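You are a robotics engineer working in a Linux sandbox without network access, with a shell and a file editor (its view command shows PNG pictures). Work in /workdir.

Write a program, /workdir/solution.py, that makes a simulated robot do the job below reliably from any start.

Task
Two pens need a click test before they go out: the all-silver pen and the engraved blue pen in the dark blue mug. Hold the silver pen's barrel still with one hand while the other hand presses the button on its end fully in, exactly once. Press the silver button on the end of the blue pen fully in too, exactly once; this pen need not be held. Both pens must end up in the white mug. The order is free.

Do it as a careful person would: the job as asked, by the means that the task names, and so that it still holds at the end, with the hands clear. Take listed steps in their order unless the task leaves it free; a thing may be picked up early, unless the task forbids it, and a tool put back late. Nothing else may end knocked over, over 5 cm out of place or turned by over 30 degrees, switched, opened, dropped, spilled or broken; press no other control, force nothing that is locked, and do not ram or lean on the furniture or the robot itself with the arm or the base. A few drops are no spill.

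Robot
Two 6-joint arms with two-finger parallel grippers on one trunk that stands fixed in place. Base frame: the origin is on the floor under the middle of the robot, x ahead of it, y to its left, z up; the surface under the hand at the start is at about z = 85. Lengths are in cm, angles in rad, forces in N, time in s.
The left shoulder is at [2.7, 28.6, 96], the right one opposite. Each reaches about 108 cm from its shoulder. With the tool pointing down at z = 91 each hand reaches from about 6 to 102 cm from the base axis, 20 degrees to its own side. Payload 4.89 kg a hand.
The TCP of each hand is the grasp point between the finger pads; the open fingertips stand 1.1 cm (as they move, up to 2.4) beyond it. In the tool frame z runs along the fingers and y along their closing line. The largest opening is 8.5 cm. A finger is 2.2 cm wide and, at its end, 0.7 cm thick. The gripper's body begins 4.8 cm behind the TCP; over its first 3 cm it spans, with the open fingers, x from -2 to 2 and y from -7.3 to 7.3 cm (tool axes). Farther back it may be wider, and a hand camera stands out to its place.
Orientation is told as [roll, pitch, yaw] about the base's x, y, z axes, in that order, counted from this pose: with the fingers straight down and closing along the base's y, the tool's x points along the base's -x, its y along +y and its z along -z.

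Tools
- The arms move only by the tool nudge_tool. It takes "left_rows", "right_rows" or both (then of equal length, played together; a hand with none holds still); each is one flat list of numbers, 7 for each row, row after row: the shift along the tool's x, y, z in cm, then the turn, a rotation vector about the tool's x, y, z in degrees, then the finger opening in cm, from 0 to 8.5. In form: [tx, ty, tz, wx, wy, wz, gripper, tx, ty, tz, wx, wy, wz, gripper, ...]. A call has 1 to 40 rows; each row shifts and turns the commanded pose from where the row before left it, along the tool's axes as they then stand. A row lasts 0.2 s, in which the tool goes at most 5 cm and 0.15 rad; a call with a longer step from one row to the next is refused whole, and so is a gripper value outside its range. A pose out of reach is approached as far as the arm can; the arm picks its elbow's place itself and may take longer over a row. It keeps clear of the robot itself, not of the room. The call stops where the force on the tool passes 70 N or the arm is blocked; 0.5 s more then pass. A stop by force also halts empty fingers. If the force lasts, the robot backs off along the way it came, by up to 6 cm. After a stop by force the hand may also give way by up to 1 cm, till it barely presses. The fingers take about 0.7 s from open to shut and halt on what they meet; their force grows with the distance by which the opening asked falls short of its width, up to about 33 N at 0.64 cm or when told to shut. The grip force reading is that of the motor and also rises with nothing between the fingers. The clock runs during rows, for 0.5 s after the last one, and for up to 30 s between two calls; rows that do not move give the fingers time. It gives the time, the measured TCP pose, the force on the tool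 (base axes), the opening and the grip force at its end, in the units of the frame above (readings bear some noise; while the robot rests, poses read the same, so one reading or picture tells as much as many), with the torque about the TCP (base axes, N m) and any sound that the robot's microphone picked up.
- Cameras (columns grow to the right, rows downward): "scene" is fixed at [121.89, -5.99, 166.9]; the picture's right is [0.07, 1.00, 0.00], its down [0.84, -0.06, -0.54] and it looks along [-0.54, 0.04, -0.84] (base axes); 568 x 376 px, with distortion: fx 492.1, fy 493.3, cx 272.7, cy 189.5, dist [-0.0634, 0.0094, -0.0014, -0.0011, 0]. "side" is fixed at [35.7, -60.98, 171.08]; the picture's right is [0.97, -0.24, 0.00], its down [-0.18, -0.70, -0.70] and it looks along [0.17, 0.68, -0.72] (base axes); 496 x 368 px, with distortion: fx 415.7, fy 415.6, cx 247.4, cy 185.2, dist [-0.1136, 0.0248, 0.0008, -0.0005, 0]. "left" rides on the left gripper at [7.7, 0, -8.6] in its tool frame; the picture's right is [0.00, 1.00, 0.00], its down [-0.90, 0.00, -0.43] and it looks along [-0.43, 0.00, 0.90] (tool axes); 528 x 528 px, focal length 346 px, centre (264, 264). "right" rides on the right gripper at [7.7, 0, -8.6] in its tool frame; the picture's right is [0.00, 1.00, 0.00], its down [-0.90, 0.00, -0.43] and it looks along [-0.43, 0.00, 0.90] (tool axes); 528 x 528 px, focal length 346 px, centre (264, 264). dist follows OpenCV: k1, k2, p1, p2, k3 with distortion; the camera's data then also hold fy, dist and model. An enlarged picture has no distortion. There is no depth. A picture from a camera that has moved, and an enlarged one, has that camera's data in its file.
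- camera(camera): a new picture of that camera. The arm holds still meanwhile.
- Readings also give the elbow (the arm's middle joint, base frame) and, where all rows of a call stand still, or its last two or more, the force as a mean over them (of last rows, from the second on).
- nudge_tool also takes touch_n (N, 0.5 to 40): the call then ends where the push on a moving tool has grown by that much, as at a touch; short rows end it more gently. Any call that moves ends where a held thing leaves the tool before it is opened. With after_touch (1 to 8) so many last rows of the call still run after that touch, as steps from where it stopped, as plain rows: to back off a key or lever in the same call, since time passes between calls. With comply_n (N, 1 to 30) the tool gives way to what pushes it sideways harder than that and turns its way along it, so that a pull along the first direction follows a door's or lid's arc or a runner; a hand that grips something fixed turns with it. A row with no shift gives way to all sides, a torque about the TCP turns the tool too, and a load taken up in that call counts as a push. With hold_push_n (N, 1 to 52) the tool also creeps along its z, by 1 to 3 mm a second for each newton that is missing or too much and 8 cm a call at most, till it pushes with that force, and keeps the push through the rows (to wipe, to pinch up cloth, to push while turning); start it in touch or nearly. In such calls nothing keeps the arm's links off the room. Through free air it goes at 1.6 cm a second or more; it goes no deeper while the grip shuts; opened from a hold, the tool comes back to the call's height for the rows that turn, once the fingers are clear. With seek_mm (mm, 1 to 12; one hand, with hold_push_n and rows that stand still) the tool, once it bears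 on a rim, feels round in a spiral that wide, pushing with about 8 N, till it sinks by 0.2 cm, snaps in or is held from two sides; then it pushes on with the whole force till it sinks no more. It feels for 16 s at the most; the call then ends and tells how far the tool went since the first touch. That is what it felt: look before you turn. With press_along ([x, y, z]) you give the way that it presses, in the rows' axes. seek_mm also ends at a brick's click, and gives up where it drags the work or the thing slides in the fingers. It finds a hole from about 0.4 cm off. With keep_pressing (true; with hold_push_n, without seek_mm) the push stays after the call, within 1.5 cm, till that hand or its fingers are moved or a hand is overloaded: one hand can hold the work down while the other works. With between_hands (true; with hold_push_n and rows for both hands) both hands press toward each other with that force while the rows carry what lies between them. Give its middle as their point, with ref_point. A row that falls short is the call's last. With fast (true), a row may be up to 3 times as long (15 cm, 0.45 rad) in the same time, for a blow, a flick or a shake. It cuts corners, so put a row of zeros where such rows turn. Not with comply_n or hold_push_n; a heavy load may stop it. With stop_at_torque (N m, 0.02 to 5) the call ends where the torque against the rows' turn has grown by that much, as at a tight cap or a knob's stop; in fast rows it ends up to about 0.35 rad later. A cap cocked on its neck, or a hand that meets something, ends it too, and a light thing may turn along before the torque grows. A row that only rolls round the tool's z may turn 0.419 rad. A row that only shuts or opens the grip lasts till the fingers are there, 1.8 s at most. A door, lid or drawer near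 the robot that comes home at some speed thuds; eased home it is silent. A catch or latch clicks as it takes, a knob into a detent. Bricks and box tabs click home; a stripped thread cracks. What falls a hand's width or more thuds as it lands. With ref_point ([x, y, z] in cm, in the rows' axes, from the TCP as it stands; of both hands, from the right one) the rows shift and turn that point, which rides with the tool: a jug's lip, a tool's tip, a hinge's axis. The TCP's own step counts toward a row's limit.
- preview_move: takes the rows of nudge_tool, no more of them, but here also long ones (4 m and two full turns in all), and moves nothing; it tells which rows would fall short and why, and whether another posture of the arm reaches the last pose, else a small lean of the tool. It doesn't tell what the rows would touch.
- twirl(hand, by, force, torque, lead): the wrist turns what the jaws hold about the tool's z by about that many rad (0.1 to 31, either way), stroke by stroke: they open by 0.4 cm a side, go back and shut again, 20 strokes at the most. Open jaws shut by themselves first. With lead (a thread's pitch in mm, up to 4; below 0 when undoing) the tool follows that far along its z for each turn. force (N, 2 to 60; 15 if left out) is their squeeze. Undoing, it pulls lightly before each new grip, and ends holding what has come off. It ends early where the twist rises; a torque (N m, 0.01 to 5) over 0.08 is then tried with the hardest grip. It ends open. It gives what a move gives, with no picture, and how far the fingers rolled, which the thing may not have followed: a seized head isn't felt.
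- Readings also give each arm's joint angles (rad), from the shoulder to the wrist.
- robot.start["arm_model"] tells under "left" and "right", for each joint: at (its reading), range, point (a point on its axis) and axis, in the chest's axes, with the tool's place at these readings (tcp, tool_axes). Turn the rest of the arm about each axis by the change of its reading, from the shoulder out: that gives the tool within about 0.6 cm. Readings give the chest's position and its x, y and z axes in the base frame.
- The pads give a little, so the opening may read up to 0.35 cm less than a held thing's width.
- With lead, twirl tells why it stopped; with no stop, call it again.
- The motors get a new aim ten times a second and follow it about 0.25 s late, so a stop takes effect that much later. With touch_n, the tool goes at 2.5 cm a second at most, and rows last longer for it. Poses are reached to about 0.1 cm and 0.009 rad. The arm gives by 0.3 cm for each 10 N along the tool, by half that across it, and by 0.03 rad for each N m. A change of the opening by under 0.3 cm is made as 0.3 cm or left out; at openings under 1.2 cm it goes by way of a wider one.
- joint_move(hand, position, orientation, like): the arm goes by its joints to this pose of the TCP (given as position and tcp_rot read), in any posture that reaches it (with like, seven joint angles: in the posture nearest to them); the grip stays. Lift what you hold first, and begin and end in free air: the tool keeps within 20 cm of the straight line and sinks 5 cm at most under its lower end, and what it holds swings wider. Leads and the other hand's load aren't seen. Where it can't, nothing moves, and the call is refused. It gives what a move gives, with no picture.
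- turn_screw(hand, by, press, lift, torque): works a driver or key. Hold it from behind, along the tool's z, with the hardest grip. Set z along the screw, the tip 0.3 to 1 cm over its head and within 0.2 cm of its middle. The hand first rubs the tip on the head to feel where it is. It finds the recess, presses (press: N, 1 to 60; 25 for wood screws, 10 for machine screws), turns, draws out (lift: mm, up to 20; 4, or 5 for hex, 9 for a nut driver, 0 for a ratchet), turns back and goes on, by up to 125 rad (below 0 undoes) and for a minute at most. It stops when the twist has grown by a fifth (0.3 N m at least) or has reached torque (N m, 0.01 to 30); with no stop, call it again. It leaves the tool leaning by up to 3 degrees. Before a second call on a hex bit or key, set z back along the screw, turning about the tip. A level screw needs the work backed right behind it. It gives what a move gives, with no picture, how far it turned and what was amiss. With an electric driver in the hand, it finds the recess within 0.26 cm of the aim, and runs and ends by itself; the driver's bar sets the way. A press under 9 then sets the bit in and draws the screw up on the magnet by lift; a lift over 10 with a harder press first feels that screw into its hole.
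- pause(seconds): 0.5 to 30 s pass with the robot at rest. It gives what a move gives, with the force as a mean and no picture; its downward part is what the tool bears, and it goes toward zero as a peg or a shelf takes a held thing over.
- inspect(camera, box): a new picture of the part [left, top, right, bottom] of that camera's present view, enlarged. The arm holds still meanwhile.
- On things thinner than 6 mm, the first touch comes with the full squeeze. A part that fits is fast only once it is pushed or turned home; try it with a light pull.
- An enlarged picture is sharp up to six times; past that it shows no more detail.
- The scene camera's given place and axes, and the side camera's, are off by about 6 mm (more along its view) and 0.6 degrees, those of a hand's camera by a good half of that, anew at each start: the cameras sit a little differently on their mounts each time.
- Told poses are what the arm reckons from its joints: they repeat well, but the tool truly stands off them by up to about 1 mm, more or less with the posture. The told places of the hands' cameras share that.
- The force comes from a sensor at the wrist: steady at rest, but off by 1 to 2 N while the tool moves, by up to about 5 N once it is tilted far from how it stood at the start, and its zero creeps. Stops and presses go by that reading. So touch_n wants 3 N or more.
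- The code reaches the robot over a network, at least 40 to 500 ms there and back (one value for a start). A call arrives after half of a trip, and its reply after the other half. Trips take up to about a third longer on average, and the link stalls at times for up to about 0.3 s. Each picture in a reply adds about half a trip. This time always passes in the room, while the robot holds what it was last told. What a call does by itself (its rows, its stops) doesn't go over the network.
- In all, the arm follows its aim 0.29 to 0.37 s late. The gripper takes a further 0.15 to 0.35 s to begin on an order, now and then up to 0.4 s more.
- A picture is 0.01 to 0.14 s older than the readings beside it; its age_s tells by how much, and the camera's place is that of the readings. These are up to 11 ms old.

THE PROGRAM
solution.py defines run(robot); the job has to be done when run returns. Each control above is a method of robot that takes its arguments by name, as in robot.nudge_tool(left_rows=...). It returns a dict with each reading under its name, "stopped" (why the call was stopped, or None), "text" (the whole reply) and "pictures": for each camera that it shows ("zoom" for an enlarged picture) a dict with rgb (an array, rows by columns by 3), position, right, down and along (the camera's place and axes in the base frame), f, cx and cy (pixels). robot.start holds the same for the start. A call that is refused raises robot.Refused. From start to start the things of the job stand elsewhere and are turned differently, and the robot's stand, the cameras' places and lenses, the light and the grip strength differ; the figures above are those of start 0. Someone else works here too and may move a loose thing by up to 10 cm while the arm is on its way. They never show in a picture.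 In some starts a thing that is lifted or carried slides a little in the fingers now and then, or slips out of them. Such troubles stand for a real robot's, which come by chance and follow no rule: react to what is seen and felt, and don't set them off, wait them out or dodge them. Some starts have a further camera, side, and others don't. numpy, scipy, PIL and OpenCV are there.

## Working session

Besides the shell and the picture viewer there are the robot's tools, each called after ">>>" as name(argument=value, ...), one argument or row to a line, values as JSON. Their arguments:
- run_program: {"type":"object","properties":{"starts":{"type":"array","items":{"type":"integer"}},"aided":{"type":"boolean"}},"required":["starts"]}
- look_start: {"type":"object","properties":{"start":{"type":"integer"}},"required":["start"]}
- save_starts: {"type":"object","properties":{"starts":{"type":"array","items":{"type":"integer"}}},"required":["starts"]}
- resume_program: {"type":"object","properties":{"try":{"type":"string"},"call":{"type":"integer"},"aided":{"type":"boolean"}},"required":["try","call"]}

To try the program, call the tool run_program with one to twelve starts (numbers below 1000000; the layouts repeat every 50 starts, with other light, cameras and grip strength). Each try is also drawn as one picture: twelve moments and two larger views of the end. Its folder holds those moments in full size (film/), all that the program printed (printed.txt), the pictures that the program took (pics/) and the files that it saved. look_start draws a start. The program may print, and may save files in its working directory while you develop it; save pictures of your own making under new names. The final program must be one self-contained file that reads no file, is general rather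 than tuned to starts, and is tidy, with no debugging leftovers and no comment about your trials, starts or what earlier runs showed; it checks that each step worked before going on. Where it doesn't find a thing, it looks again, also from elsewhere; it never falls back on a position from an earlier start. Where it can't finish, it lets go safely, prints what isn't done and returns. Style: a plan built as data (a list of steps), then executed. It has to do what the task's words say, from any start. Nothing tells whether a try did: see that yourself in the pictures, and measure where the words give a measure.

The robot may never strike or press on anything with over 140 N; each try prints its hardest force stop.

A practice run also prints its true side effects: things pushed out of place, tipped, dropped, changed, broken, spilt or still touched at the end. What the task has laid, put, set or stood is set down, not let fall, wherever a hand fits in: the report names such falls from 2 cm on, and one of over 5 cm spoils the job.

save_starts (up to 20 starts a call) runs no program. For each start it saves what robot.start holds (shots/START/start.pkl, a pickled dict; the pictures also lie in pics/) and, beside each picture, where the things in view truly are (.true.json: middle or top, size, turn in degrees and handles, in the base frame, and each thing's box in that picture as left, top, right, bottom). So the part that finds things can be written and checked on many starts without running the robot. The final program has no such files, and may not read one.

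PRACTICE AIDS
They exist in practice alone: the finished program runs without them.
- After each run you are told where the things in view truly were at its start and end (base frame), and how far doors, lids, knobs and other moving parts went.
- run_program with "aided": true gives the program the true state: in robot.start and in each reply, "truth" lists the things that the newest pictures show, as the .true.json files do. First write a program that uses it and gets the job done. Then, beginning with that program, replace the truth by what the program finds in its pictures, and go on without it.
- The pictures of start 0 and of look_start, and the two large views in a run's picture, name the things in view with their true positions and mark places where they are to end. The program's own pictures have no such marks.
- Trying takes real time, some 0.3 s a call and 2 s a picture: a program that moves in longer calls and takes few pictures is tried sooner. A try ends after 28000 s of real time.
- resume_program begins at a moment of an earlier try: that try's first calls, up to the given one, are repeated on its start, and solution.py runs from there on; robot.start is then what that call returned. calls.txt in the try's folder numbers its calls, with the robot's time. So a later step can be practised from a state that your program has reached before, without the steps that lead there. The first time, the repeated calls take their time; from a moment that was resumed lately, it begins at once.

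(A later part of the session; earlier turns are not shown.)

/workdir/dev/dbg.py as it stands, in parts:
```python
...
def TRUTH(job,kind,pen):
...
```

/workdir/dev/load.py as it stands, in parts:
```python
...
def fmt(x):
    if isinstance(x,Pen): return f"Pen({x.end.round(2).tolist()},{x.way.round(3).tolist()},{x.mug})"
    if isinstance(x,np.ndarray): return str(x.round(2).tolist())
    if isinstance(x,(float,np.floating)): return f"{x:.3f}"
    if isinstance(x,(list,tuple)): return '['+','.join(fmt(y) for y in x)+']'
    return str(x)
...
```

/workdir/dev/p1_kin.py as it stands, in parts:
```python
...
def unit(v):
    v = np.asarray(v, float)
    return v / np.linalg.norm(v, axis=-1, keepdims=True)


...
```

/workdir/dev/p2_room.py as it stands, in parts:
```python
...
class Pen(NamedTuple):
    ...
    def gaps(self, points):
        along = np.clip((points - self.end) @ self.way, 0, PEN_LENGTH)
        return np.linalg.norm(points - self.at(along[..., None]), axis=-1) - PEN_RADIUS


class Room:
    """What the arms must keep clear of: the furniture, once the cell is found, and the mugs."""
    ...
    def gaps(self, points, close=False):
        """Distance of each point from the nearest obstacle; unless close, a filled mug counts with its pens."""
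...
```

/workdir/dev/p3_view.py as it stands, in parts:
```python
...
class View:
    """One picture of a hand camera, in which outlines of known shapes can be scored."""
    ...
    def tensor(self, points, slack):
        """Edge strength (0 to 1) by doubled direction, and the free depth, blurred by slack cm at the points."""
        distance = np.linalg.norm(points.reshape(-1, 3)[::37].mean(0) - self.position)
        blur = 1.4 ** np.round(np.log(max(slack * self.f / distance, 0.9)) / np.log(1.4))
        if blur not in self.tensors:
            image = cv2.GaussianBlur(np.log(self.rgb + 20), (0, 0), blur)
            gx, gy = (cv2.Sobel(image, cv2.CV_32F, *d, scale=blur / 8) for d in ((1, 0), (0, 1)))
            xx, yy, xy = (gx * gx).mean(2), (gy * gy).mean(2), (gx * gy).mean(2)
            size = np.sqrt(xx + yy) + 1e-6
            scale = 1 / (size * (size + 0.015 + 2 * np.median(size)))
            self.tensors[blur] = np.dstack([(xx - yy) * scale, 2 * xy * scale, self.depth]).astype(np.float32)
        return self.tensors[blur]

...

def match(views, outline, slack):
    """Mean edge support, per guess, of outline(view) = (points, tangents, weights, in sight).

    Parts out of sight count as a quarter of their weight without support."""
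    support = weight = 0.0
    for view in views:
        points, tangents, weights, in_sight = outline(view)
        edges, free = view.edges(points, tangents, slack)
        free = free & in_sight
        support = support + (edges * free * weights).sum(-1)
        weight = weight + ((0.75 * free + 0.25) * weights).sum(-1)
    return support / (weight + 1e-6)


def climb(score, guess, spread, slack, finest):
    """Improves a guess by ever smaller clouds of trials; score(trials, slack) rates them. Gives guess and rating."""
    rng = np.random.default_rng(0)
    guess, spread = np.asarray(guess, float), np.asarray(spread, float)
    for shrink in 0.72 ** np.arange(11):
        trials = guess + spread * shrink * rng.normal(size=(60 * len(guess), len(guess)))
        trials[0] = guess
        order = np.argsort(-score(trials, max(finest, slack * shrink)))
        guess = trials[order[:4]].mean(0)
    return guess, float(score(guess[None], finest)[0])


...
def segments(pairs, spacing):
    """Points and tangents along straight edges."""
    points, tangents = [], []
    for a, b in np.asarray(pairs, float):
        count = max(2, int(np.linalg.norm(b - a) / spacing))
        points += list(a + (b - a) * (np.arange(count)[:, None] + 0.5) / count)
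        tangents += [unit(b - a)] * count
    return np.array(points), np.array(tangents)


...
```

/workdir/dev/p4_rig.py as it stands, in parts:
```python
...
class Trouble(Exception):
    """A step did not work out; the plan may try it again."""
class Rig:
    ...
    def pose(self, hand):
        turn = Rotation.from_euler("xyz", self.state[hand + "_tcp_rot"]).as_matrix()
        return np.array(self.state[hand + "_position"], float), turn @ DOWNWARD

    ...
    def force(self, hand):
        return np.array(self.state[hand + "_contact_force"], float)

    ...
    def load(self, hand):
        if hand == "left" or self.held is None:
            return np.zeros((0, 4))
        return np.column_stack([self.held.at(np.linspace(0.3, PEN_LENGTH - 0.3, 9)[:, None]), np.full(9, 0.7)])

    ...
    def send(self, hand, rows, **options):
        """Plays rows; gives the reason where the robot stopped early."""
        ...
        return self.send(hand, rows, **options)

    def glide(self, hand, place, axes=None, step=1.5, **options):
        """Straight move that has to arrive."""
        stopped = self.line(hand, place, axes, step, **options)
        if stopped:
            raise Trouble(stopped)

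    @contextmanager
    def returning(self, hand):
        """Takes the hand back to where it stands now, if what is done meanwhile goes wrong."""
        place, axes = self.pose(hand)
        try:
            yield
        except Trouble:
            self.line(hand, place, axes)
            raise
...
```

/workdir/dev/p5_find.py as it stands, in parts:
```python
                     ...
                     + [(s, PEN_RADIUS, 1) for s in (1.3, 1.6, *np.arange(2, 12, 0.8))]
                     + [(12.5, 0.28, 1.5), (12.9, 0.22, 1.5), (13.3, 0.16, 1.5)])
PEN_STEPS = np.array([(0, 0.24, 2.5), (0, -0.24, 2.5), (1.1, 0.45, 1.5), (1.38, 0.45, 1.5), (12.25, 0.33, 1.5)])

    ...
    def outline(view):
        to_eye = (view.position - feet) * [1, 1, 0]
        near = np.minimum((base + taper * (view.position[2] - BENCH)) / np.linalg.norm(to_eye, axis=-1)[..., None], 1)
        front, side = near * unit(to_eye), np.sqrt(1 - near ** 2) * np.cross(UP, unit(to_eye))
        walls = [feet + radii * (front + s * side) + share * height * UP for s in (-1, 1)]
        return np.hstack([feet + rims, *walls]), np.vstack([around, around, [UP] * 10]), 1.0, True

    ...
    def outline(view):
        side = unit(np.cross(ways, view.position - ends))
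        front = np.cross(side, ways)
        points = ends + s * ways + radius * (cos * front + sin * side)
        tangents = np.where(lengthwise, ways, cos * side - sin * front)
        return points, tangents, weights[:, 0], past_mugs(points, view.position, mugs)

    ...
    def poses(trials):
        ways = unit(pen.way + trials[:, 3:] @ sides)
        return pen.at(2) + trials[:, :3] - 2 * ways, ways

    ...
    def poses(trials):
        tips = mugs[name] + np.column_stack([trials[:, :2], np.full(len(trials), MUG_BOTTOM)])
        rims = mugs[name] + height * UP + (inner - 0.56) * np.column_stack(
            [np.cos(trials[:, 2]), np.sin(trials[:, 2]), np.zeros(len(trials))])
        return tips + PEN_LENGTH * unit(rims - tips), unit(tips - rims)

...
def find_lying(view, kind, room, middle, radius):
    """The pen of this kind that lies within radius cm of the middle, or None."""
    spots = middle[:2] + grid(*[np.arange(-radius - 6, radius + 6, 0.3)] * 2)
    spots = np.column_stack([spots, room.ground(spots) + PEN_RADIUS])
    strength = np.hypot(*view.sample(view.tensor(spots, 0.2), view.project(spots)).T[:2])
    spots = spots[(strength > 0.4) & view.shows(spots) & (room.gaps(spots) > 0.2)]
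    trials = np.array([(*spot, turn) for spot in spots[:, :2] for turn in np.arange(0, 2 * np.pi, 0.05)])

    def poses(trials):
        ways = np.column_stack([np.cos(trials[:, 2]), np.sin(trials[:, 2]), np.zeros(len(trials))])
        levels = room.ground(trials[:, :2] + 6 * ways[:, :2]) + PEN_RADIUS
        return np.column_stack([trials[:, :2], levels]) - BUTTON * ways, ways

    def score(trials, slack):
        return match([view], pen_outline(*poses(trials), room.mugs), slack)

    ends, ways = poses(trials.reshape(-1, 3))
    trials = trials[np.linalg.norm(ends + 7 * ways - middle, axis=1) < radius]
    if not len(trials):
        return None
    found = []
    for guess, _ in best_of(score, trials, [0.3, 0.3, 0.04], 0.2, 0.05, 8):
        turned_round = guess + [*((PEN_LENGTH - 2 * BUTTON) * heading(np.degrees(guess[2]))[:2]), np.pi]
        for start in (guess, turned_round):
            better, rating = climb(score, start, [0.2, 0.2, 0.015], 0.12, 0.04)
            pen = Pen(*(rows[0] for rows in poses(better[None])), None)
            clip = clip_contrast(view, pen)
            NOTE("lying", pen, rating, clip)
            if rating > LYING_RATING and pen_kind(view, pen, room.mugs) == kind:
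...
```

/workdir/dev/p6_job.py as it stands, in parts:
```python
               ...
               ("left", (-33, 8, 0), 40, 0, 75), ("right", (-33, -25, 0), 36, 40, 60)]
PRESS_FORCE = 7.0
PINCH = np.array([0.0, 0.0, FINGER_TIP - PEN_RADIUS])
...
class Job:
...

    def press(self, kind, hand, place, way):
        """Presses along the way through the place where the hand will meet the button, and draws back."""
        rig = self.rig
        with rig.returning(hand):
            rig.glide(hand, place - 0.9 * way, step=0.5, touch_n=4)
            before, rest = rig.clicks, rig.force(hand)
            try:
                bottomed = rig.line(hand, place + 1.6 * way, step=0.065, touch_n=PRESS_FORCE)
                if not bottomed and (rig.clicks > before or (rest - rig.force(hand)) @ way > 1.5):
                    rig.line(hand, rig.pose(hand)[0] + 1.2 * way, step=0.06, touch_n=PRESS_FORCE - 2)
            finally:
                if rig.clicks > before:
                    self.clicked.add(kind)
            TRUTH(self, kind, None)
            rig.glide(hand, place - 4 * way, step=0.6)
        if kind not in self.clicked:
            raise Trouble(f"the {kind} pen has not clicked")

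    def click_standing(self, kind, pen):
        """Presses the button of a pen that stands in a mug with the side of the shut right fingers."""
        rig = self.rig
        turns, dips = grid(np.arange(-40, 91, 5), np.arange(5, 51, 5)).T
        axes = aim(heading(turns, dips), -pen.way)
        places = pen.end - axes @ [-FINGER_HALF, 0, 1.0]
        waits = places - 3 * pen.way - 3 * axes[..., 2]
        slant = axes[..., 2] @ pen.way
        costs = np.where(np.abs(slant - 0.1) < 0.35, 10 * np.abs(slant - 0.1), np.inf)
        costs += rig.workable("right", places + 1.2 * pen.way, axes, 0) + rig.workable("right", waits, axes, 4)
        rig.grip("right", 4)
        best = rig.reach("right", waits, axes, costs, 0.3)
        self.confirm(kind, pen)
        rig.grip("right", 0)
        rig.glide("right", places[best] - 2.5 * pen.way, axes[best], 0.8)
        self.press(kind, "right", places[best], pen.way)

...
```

```bash
cd /workdir; python - <<'E'
def sub(f,a,b):
    s=open(f).read();assert a in s,(f,a);open(f,'w').write(s.replace(a,b))
s=open('dev/p6_job.py').read()
i=s.index('    def press(');j=s.index('    def click_standing')
s=s[:i]+'''    def press(self, kind, hand, place, way):
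        """Presses a button that the hand meets at the place: inward only, step by step, till it bottoms out."""
        rig = self.rig
        before, push = rig.clicks, 0.0
        try:
            with rig.returning(hand):
                rig.glide(hand, place - 0.8 * way, step=0.5, touch_n=4)
                rig.step(hand, 0 * way)
                rest = rig.force(hand)
                while push < PRESS_FORCE and (rig.pose(hand)[0] - place) @ way < 1.6:
                    rig.step(hand, way * (0.2 if push < 2.5 and rig.clicks == before else 0.1))
                    push = (rest - rig.force(hand)) @ way
                    NOTE("push", push, (rig.pose(hand)[0] - place) @ way)
                TRUTH(self, kind, None)
                rig.glide(hand, place - 4 * way, step=0.6)
        finally:
            if rig.clicks > before:
                self.clicked.add(kind)
        if kind not in self.clicked:
            raise Trouble(f"the {kind} pen has not clicked")

'''+s[j:]
s=s.replace("PRESS_FORCE = 7.0","PRESS_FORCE = 8.5")
open('dev/p6_job.py','w').write(s)
sub('dev/p4_rig.py','''    @contextmanager''','''    def step(self, hand, shift):
        """A small shift followed by a short rest, so that the force is read standing still."""
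        opening = self.opening[hand]
        stopped = self.send(hand, [[*shift @ self.pose(hand)[1], 0, 0, 0, opening]] + [[0] * 6 + [opening]] * 3)
        if stopped:
            raise Trouble(stopped)

    @contextmanager''')
# scoring
sub('dev/p3_view.py','''            scale = 1 / (size * (size + 0.015 + 2 * np.median(size)))
''','''            nearby = cv2.dilate(size, np.ones((2 * int(blur * NEAR + 0.5) + 1,) * 2))
            scale = 1 / (size * (nearby + FLOOR + 2 * np.median(size)))
''')
sub('dev/p3_view.py','GAZE =','NEAR, FLOOR, PAIR = 1.0, 0.015, 0.5\nGAZE =')
s=open('dev/p3_view.py').read()
i=s.index('def match');j=s.index('def climb')
s=s[:i]+'''def match(views, outline, slack):
    """Mean edge support, per guess, of outline(view) = (points, tangents, weights, in sight).

    Neighbouring points form pairs that count most when both have support. An edge at a point of negative weight
    counts against the guess. Parts out of sight count as a quarter of their weight without support."""
    support = weight = 0.0
    for view in views:
        points, tangents, weights, in_sight = outline(view)
        edges, free = view.edges(points, tangents, slack)
        free = free & in_sight
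        partner = np.arange(edges.shape[-1]) ^ 1
        edges = np.where(free[:, partner], edges + PAIR * np.minimum(edges[:, partner] - edges, 0), edges)
        support = support + (np.where(weights < 0, np.maximum(edges, 0), edges) * free * weights).sum(-1)
        weight = weight + ((0.75 * free + 0.25) * np.maximum(weights, 0)).sum(-1)
    return support / (weight + 1e-6)


'''+s[j:]
s=s.replace("count = max(2, int(np.linalg.norm(b - a) / spacing))","count = 2 * max(1, int(np.linalg.norm(b - a) / spacing / 2))")
open('dev/p3_view.py','w').write(s)
sub('dev/p5_find.py',"(13.3, 0.16, 1.5)])","(13.3, 0.16, 1.5), (13.6, 0.11, 1)]\n                     + [(s, radius, -2.5) for s in (-0.5, 14.3) for radius in (0.2, PEN_RADIUS)])")
sub('dev/p5_find.py',"(12.25, 0.33, 1.5)])","(12.25, 0.33, 2.5),\n                      (PEN_LENGTH, 0.05, 1)])")
sub('dev/p5_find.py','''    trials = trials[np.linalg.norm(ends + 7 * ways - middle, axis=1) < radius]
    if not''','''    trials = trials[np.linalg.norm(ends + 7 * ways - middle, axis=1) < radius]
    ends, ways = poses(trials)
    trials = trials[room.gaps(ends + 12 * ways, True) > -0.3]
    if not''')
sub('dev/p5_find.py','(room.gaps(spots) > 0.2)','(room.gaps(spots, True) > 0.2)')
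E
cat > dev/ev.py <<'E'
exec(open('/workdir/dev/load.py').read())
N=[]
def NOTE(*a): N.append(a)
NAME={'blue':'engraved ballpoint pen','silver':'blank ballpoint pen'}
def unpack(a,run):
    if isinstance(a,list): return [unpack(x,run) for x in a]
    if isinstance(a,tuple) and a[0]=='view': return lv(run,a[1])
    if isinstance(a,tuple) and a[0]=='pen': return Pen(*a[1])
    if isinstance(a,tuple) and a[0]=='room':
        r=Room();r.__dict__.update(a[1]);return r
    return a
def cases(pat,f):
    for d in sorted(glob.glob(f'/workdir/runs/{pat}')):
        if not os.path.exists(d+'/calls.pkl'): continue
        run=os.path.basename(d)+'/../'+os.path.basename(d)[:-1]
        for k,c in enumerate(pickle.load(open(d+'/calls.pkl','rb'))):
            if c['f']==f: yield os.path.basename(d),k,c
def lv(run,n):
    d=pickle.load(open(f'/workdir/runs/{run}/v{n:02d}.pkl','rb'))
    v=View(dict(rgb=cv2.imdecode(d['png'],1),right=d['axes'][0],down=d['axes'][1],along=d['axes'][2],f=d['f'],cx=d['centre'][0],cy=d['centre'][1]),d['position'])
    v.depth=cv2.resize(d['depth'],v.depth.shape[::-1],interpolation=cv2.INTER_NEAREST);v.d=d;v.n=n
    return v
def err(pen,c):
    """along, lateral, tilt"""
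    if pen is None: return None
    if not c['truth']: return np.full(3,np.nan)
    P=[t for t in c['truth'] if t['name']==NAME[c['kind']]];B=[t for t in c['truth'] if t['name']=='pen button']
    if not P: return np.full(3,np.nan)
    ce=min((np.array(t['centre']) for t in P),key=lambda x:np.linalg.norm(x-pen.at(7.4)))
    B=[t for t in B if np.linalg.norm(t['centre']+6.85*unit(t['axis'])-ce)<.6]
    if not B:
        e=pen.at(7.4)-ce;return np.array([e@pen.way,max(0,np.linalg.norm(e-(e@pen.way)*pen.way)-.25),np.nan])
    t=B[0];w=unit(t['axis']);e=pen.at(.55)-t['centre']
    return np.array([e@w,np.linalg.norm(e-(e@w)*w),np.degrees(np.arccos(min(1,w@pen.way)))])
def evaluate(pat,f,verbose=False):
    E=[];miss=0
    for run,k,c in cases(pat,f):
        if c['truth'] is None: continue
        N.clear();pen=globals()[f](*unpack(c['a'],run));e=err(pen,c)
        if verbose: print(run,k,c['kind'],fmt(e),[fmt(n[-1]) for n in N if n[0]!='kind'][:3])
        if e is None: miss+=1
        else: E.append(e)
    E=np.array(E);print(f,len(E),'miss',miss,'mean',fmt(np.nanmean(E,0)),'rms',fmt(np.sqrt(np.nanmean(E**2,0))),'max',fmt(np.nanmax(np.abs(E),0)))
E
cat > /tmp/b.py <<'E'
exec(open('/workdir/dev/ev.py').read())
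for NEAR,PAIR in((0,0),(1,0),(0,.5),(1,.5),(2,.5),(1,1)):
    print(NEAR,PAIR);evaluate('011*','find_held');evaluate('011*','find_standing')
E
time python /tmp/b.py
```

```text
0 0
find_held 6 miss 0 mean [-0.01, 0.16, 0.94] rms [0.17, 0.19, 1.24] max [0.22, 0.35, 2.61]
find_standing 17 miss 1 mean [-0.01, 0.16, 1.66] rms [0.11, 0.19, 2.17] max [0.25, 0.38, 5.38]
1 0
find_held 6 miss 0 mean [-0.1, 0.24, 1.09] rms [0.28, 0.35, 1.34] max [0.62, 0.8, 2.21]
find_standing 18 miss 0 mean [-0.01, 0.19, 2.35] rms [0.15, 0.23, 3.16] max [0.39, 0.44, 7.55]
0 0.5
find_held 6 miss 0 mean [-0.29, 0.17, 0.79] rms [0.67, 0.2, 0.91] max [1.61, 0.38, 1.54]
find_standing 17 miss 1 mean [-0.04, 0.19, 2.06] rms [0.12, 0.23, 2.83] max [0.25, 0.48, 7.27]
1 0.5
find_held 5 miss 1 mean [-0.01, 0.11, 0.64] rms [0.13, 0.13, 0.71] max [0.22, 0.23, 1.06]
find_standing 15 miss 3 mean [-0.03, 0.16, 1.6] rms [0.11, 0.19, 2.24] max [0.25, 0.36, 7.07]
2 0.5
find_held 4 miss 2 mean [-0.02, 0.14, 0.59] rms [0.14, 0.15, 0.63] max [0.21, 0.23, 0.93]
find_standing 13 miss 5 mean [0.01, 0.16, 1.39] rms [0.1, 0.18, 2.18] max [0.22, 0.35, 7.11]
1 1
find_held 3 miss 3 mean [-0.02, 0.1, 0.4] rms [0.14, 0.12, 0.45] max [0.21, 0.18, 0.7]
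find_standing 14 miss 4 mean [-0.02, 0.15, 1.66] rms [0.13, 0.18, 2.16] max [0.25, 0.36, 5.91]
real	2m43.873s
user	2m42.532s
sys	0m2.934s
```

```bash
cd /workdir/dev; wc -l p*.py dbg.py load.py ev.py; cat p0_head.py p1_kin.py p2_room.py
```

```text
   12 p0_head.py
  136 p1_kin.py
  152 p2_room.py
  147 p3_view.py
  201 p4_rig.py
  241 p5_find.py
  441 p6_job.py
   66 dbg.py
   42 load.py
   43 ev.py
 1481 total
from collections import namedtuple
from contextlib import contextmanager
from typing import NamedTuple

import cv2
import numpy as np
from scipy import ndimage
from scipy.optimize import least_squares
from scipy.sparse.csgraph import dijkstra
from scipy.spatial.transform import Rotation


# ---------------------------------------------------------------- geometry and arm model

UP = np.array([0.0, 0.0, 1.0])
DOWNWARD = np.diag([-1.0, 1.0, -1.0])
OTHER = {"left": "right", "right": "left"}
MIRROR = {"right": np.ones(3), "left": np.array([1.0, -1.0, 1.0])}
BASE = np.array([6.0, -42.0, 96.0])
UPPER, FORE, SIDE, LINK, TOOL = 42.5, 39.2, 13.4, 10.0, 24.2
JOINT_LOW = np.array([-1.2, -1.0, 0.22, -0.9, 0.35, -2.93])
JOINT_HIGH = np.array([1.5, 1.8, 2.7, 4.6, 2.75, 2.93])
FINGER_TIP, FINGER_HALF, FINGER_THICK = 2.4, 1.1, 0.7
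WIDE = 8.5
ARM_BALLS, OWN_BALLS = 21, 15


def unit(v):
    v = np.asarray(v, float)
    return v / np.linalg.norm(v, axis=-1, keepdims=True)


def dot(a, b):
    return (np.asarray(a, float) * b).sum(-1, keepdims=True)


def heading(turn, dip=0.0):
    """Unit vectors from compass angles and dips under the horizon, in degrees."""
    t, d = np.broadcast_arrays(np.radians(turn), np.radians(dip))
    return np.stack([np.cos(t) * np.cos(d), np.sin(t) * np.cos(d), -np.sin(d)], axis=-1)


def compass(v):
    return np.degrees(np.arctan2(v[1], v[0]))


def aim(z, x_hint):
    """Axes (columns) with z as given and x toward the hint; for a tool, the fingers and the camera's side."""
    z = unit(z)
    x = unit(x_hint - z * dot(x_hint, z))
    return np.stack(np.broadcast_arrays(x, np.cross(z, x), z), axis=-1)


def grid(*ranges):
    return np.stack(np.meshgrid(*ranges, indexing="ij"), axis=-1).reshape(-1, len(ranges))


def rolled(axes, degrees):
    """Axes turned about their own z."""
    return axes @ Rotation.from_rotvec(np.radians(degrees)[..., None] * UP).as_matrix()


def chain(q):
    """Side axis, elbow, wrist, wrist link, TCP and tool axes of the right arm, for rows of joint angles."""
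    q = np.atleast_2d(q).T[..., None]
    out = np.hstack([np.cos(q[0]), np.sin(q[0]), 0 * q[0]])
    side = np.cross(UP, out)
    pitch = q[1] + q[2]
    elbow = BASE + UPPER * (out * np.sin(q[1]) + UP * np.cos(q[1]))
    wrist = elbow + FORE * (out * np.sin(pitch) + UP * np.cos(pitch))
    link = out * np.cos(pitch - q[3]) - UP * np.sin(pitch - q[3])
    z = side * np.cos(q[4]) - np.cross(link, side) * np.sin(q[4])
    x = -link * np.cos(q[5]) - np.cross(z, link) * np.sin(q[5])
    tcp = wrist + SIDE * side + LINK * link + TOOL * z
    return side, elbow, wrist, link, tcp, np.stack([x, np.cross(z, x), z], axis=-1)


def forward(hand, q):
    m = MIRROR[hand]
    tcp, axes = chain(q)[4:]
    return tcp * m, axes * np.outer(m, m)


def inverse(hand, places, axes):
    """Elbow-up joint angles for rows of poses; a row is NaN where the pose is out of reach."""
    m = MIRROR[hand]
    axes = np.reshape(axes, (-1, 3, 3)) * np.outer(m, m)
    x, z = axes[..., 0], axes[..., 2]
    c = np.atleast_2d(places) * m - TOOL * z - BASE
    with np.errstate(invalid="ignore", divide="ignore"):
        pan = np.arctan2(c[:, 1], c[:, 0]) - np.arcsin(SIDE / np.hypot(c[:, 0], c[:, 1]))
        out = np.column_stack([np.cos(pan), np.sin(pan), 0 * pan])
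        side = np.cross(UP, out)
        link = unit(np.cross(z, side))
        wrist = c - LINK * link
        far, high = (wrist * out).sum(1), wrist[:, 2]
        bend = np.arccos((far ** 2 + high ** 2 - UPPER ** 2 - FORE ** 2) / (2 * UPPER * FORE))
        lift = np.arctan2(far, high) - np.arctan2(FORE * np.sin(bend), UPPER + FORE * np.cos(bend))
        nod = lift + bend + np.pi / 2 - np.arctan2((link * out).sum(1), link[:, 2])
        roll = np.arctan2(-(x * np.cross(z, link)).sum(1), -(x * link).sum(1))
        q = np.column_stack([pan, lift, bend, (nod + 1.4) % (2 * np.pi) - 1.4, np.arccos((z * side).sum(1)), roll])
    q[~((q > JOINT_LOW) & (q < JOINT_HIGH)).all(1)] = np.nan
    return q


def fingertip(opening):
    return FINGER_TIP - 1.3 * (opening / WIDE) ** 2


def hand_balls(opening):
    """Balls (x, y, z, radius) that cover the wrist, camera and gripper; the last four are the fingers."""
    half = opening / 2
    balls = [(0, 0, z, 4.8) for z in (-26.5, -22, -18)] + [(0, 0, z, 4.2) for z in (-14.5, -11)]
    balls += [(0, 0, -7, 2.9), (8.3, 0, -10, 2.6), (5, 0, -11, 2.0)]
    for s in (-1, 1):
        balls += [(0, s * (3.6 + half * 0.45), -6, 2.2), (0, s * (2.0 + half * 0.8), -3, 1.8)]
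    balls += [(0, s * (half + 0.4), fingertip(opening) - z, 1.1) for s in (-1, 1) for z in (3, 1.1)]
    return np.array(balls, float)


def snug_balls(opening):
    """The hand's balls with a closer fit round the fingers, to tell what they hide from a camera."""
    pads = grid((-0.7, 0, 0.7), (opening / 2 + 0.45,), fingertip(opening) - np.arange(0.4, 3.7, 0.6), (0.5,))
    links = grid((0,), (opening / 2 + 0.9,), fingertip(opening) - np.arange(1.2, 5, 0.9), (0.8,))
    return np.vstack([hand_balls(opening)[:-4], pads, links, pads * [1, -1, 1, 1], links * [1, -1, 1, 1]])


def arm_balls(hand, q, tool_balls):
    """Centres (pose, ball, xyz) and radii of balls that cover the arm and the given balls of its tool."""
    side, elbow, wrist, link, tcp, axes = chain(q)
    m = MIRROR[hand]
    parts = [(BASE + 13.8 * side + t * (elbow - BASE), 6.4) for t in np.linspace(0.2, 1, 6)]
    parts += [(elbow + d * side, 6.6) for d in (1.5, 8, 16)]
    parts += [(elbow + 0.7 * side + t * (wrist - elbow), 4.6) for t in np.linspace(0.15, 0.9, 8)]
    parts += [(wrist + d * side, 5.0) for d in (-2, 5)] + [(wrist + SIDE * side + d * link, 5.0) for d in (-2.5, 3)]
    tool = tcp[:, None] + np.einsum("nij,bj->nbi", axes, tool_balls[:, :3] * m)
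    centres = np.concatenate([np.stack([c for c, _ in parts], axis=1), tool], axis=1)
    return centres * m, np.concatenate([[r for _, r in parts], tool_balls[:, 3]])


def rows_through(places, axes, opening):
    """Rows for nudge_tool that lead through these poses, starting from the first."""
    back = np.transpose(axes[:-1], (0, 2, 1))
    shifts = np.einsum("nij,nj->ni", back, np.diff(places, axis=0))
    turns = np.degrees(Rotation.from_matrix(back @ axes[1:]).as_rotvec())
    return np.column_stack([shifts, turns, np.full(len(shifts), opening)])


# ---------------------------------------------------------------- the room and paths through it

BENCH = 85.0
LAMP_HEIGHT = 1.9
Mug = namedtuple("Mug", "outer inner height base")
MUGS = {"white": Mug(3.95, 3.57, 9.45, 3.95), "blue": Mug(4.05, 3.65, 10.4, 3.55)}
MUG_BOTTOM, HANDLE = 0.5, 3.9
PEN_LENGTH, PEN_RADIUS, BUTTON = 13.75, 0.5, 1.05
# Fixed parts of the laser cell as boxes (low corner, high corner), from the spot on the bench under its red lamp.
FURNITURE = np.array([
    [(-49, -69.5, -6), (60.5, 99.5, 0)],            # bench
    [(-17.5, -58.5, 0), (-13.5, 11.5, 2)],          # sill
    [(-22, 10.5, 0), (-12.5, 15.5, 120)],           # left door post
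    [(-22.5, 5.5, 33), (-13.5, 11.5, 55)],          # door switch
    [(-13.5, 3.5, 0), (-1.5, 13.5, 120)],           # left corner post
    [(-1.5, 3.5, 26), (22.5, 10.5, 120)],           # side hatch
    [(15.5, 3, 0), (60.5, 13.5, 120)],              # left wall
    [(-27.5, -73.5, 0), (-20.5, -61.5, 95)],        # open door, outer part
    [(-22.5, -69.5, 0), (-12.5, -56.5, 95)],        # open door, hinge part
    [(-13.5, -63.5, 0), (60.5, -55, 95)],           # right wall
    [(-12, -56.5, 43.5), (40.5, -6.5, 70)],         # beams and laser head
    [(-12.5, -56.5, 37), (7.5, -53.5, 60)],         # beam bracket
    [(-24.5, -35.5, 60), (-14.5, 11.5, 120)],       # raised front door
    [(-6.5, -55.5, 0), (5.5, -41.5, 8)],            # hoses
    [(6.5, -48.5, 0), (29.5, -38, 5)],              # rail
    [(-5, -18.6, 0), (-1.5, -11.3, 2.8)],           # rests on the pen fixture
    [(-4.5, -2.5, 0), (2, 2.5, 4.5)],               # lamp
    [(-23.5, 15.5, 0), (-2.5, 99.5, 4)],            # pen tray and desk things
    [(0.5, 15.5, 0), (25.5, 66.5, 36)],             # control box
    [(-7.3, -23.7, 0), (0.6, -6.4, 0.7)],           # pen fixture
    [(17.6, -24, 0), (33.5, 1.5, 2.4)],             # tooling block
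], float)
PLATFORMS = FURNITURE[-2:]
MAST = np.array([[(-9, -7, 70), (9, 7, 150)], [(-10, -11, 145), (13, 11, 175)], [(-12, -56, 60), (18, 56, 81)]], float)


def box_gaps(points, boxes):
    d = np.abs(points[..., None, :] - boxes.mean(1)) - (boxes[:, 1] - boxes[:, 0]) / 2
    return (np.linalg.norm(np.maximum(d, 0), axis=-1) + np.minimum(d.max(-1), 0)).min(-1)


def ball_gaps(centres, radii, others, other_radii):
    """Gap (pose, ball) from each ball to the nearest of the others."""
    return (np.linalg.norm(centres[:, :, None] - others[:, None], axis=-1) - other_radii).min(-1) - radii


def can_gaps(points, foot, radius, height):
    out = np.linalg.norm(points[..., :2] - foot[:2], axis=-1) - radius
    over = points[..., 2] - foot[2] - height
    return np.hypot(np.maximum(out, 0), np.maximum(over, 0)) + np.minimum(np.maximum(out, over), 0)


def wall_gaps(points, name, foot):
    """Distance of each point from a mug's wall."""
    outer, inner, height, _ = MUGS[name]
    out = np.abs(np.linalg.norm(points[..., :2] - foot[:2], axis=-1) - (outer + inner) / 2) - (outer - inner) / 2
    return np.hypot(np.maximum(out, 0), np.maximum(points[..., 2] - foot[2] - height, 0))


class Pen(NamedTuple):
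    """The end of a pen's button, the way from there toward its tip, and the mug that it stands in."""
    end: np.ndarray
    way: np.ndarray
    mug: str = None

    def at(self, distance):
        return self.end + distance * self.way

    def moved(self, place, axes):
        """This pen, told in a tool's frame, in the base frame."""
        return Pen(place + axes @ self.end, axes @ self.way)

    def seen_from(self, place, axes):
        return Pen((self.end - place) @ axes, self.way @ axes)

    def gaps(self, points):
        along = np.clip((points - self.end) @ self.way, 0, PEN_LENGTH)
        return np.linalg.norm(points - self.at(along[..., None]), axis=-1) - PEN_RADIUS


class Room:
    """What the arms must keep clear of: the furniture, once the cell is found, and the mugs."""

    def __init__(self):
        self.origin = None
        self.axes = np.eye(3)
        self.mugs = {}
        self.filled = {"blue"}

    def local(self, points):
        return (points - self.origin) @ self.axes

    def world(self, points):
        return np.asarray(points, float) @ self.axes.T + self.origin

    def ground(self, spots):
        """Height of what a pen would lie on at these spots (x, y)."""
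        spots = ((spots - self.origin[:2]) @ self.axes[:2, :2])[:, None]
        over = ((spots > PLATFORMS[:, 0, :2]) & (spots < PLATFORMS[:, 1, :2])).all(-1)
        return BENCH + (over * PLATFORMS[:, 1, 2]).max(-1)

    def gaps(self, points, close=False):
        """Distance of each point from the nearest obstacle; unless close, a filled mug counts with its pens."""
        gaps = box_gaps(points, MAST)
        if self.origin is None:
            return np.minimum(gaps, np.minimum(points[..., 2] - BENCH - 14, 56 - points[..., 0]))
        gaps = np.minimum(gaps, box_gaps(self.local(points), FURNITURE))
        for name, foot in self.mugs.items():
            outer, _, height, _ = MUGS[name]
            pens = name in self.filled and not close
            gaps = np.minimum(gaps, can_gaps(points, foot, outer + 1.5 * pens, height + 3 * pens))
            gaps = np.minimum(gaps, can_gaps(points, foot, outer + HANDLE, height - 1.2))
        return gaps


def joint_distance(a, b):
    return np.linalg.norm((a - b) * [3, 3, 2, 1.2, 1.2, 0.6], axis=-1)


def find_route(clearance, start, goal, margin):
    """Joint-space corners of a short path that keeps the margin (a lazy roadmap), or None."""
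    margin = min(margin, clearance(np.array([start, goal])).min() - 0.2)

    def free(a, b):
        return clearance(np.linspace(a, b, int(joint_distance(a, b) / 0.07) + 2)).min() >= margin

    if free(start, goal):
        return [start, goal]
    rng = np.random.default_rng(0)
    for spread in (0.15, 0.3, 0.5):
        mix = np.clip(rng.uniform(-0.2, 1.2, (500, 1)), 0, 1)
        nodes = np.clip(start + mix * (goal - start) + rng.normal(0, spread, (500, 6)), JOINT_LOW, JOINT_HIGH)
        nodes = np.vstack([start, goal, nodes[clearance(nodes) > margin + 0.5][:120]])
        cost = joint_distance(nodes[:, None], nodes) + 0.15
        checked = set()
        for _ in range(250):
            before = dijkstra(cost, indices=0, return_predecessors=True)[1]
            if before[1] < 0:
                break
            path = [1]
            while path[-1] != 0:
                path.append(before[path[-1]])
            for a, b in zip(path, path[1:]):
                if (a, b) not in checked and not free(nodes[a], nodes[b]):
                    cost[a, b] = cost[b, a] = 0
                    break
                checked.add((a, b))
            else:
                return list(nodes[path[::-1]])
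    return None
```

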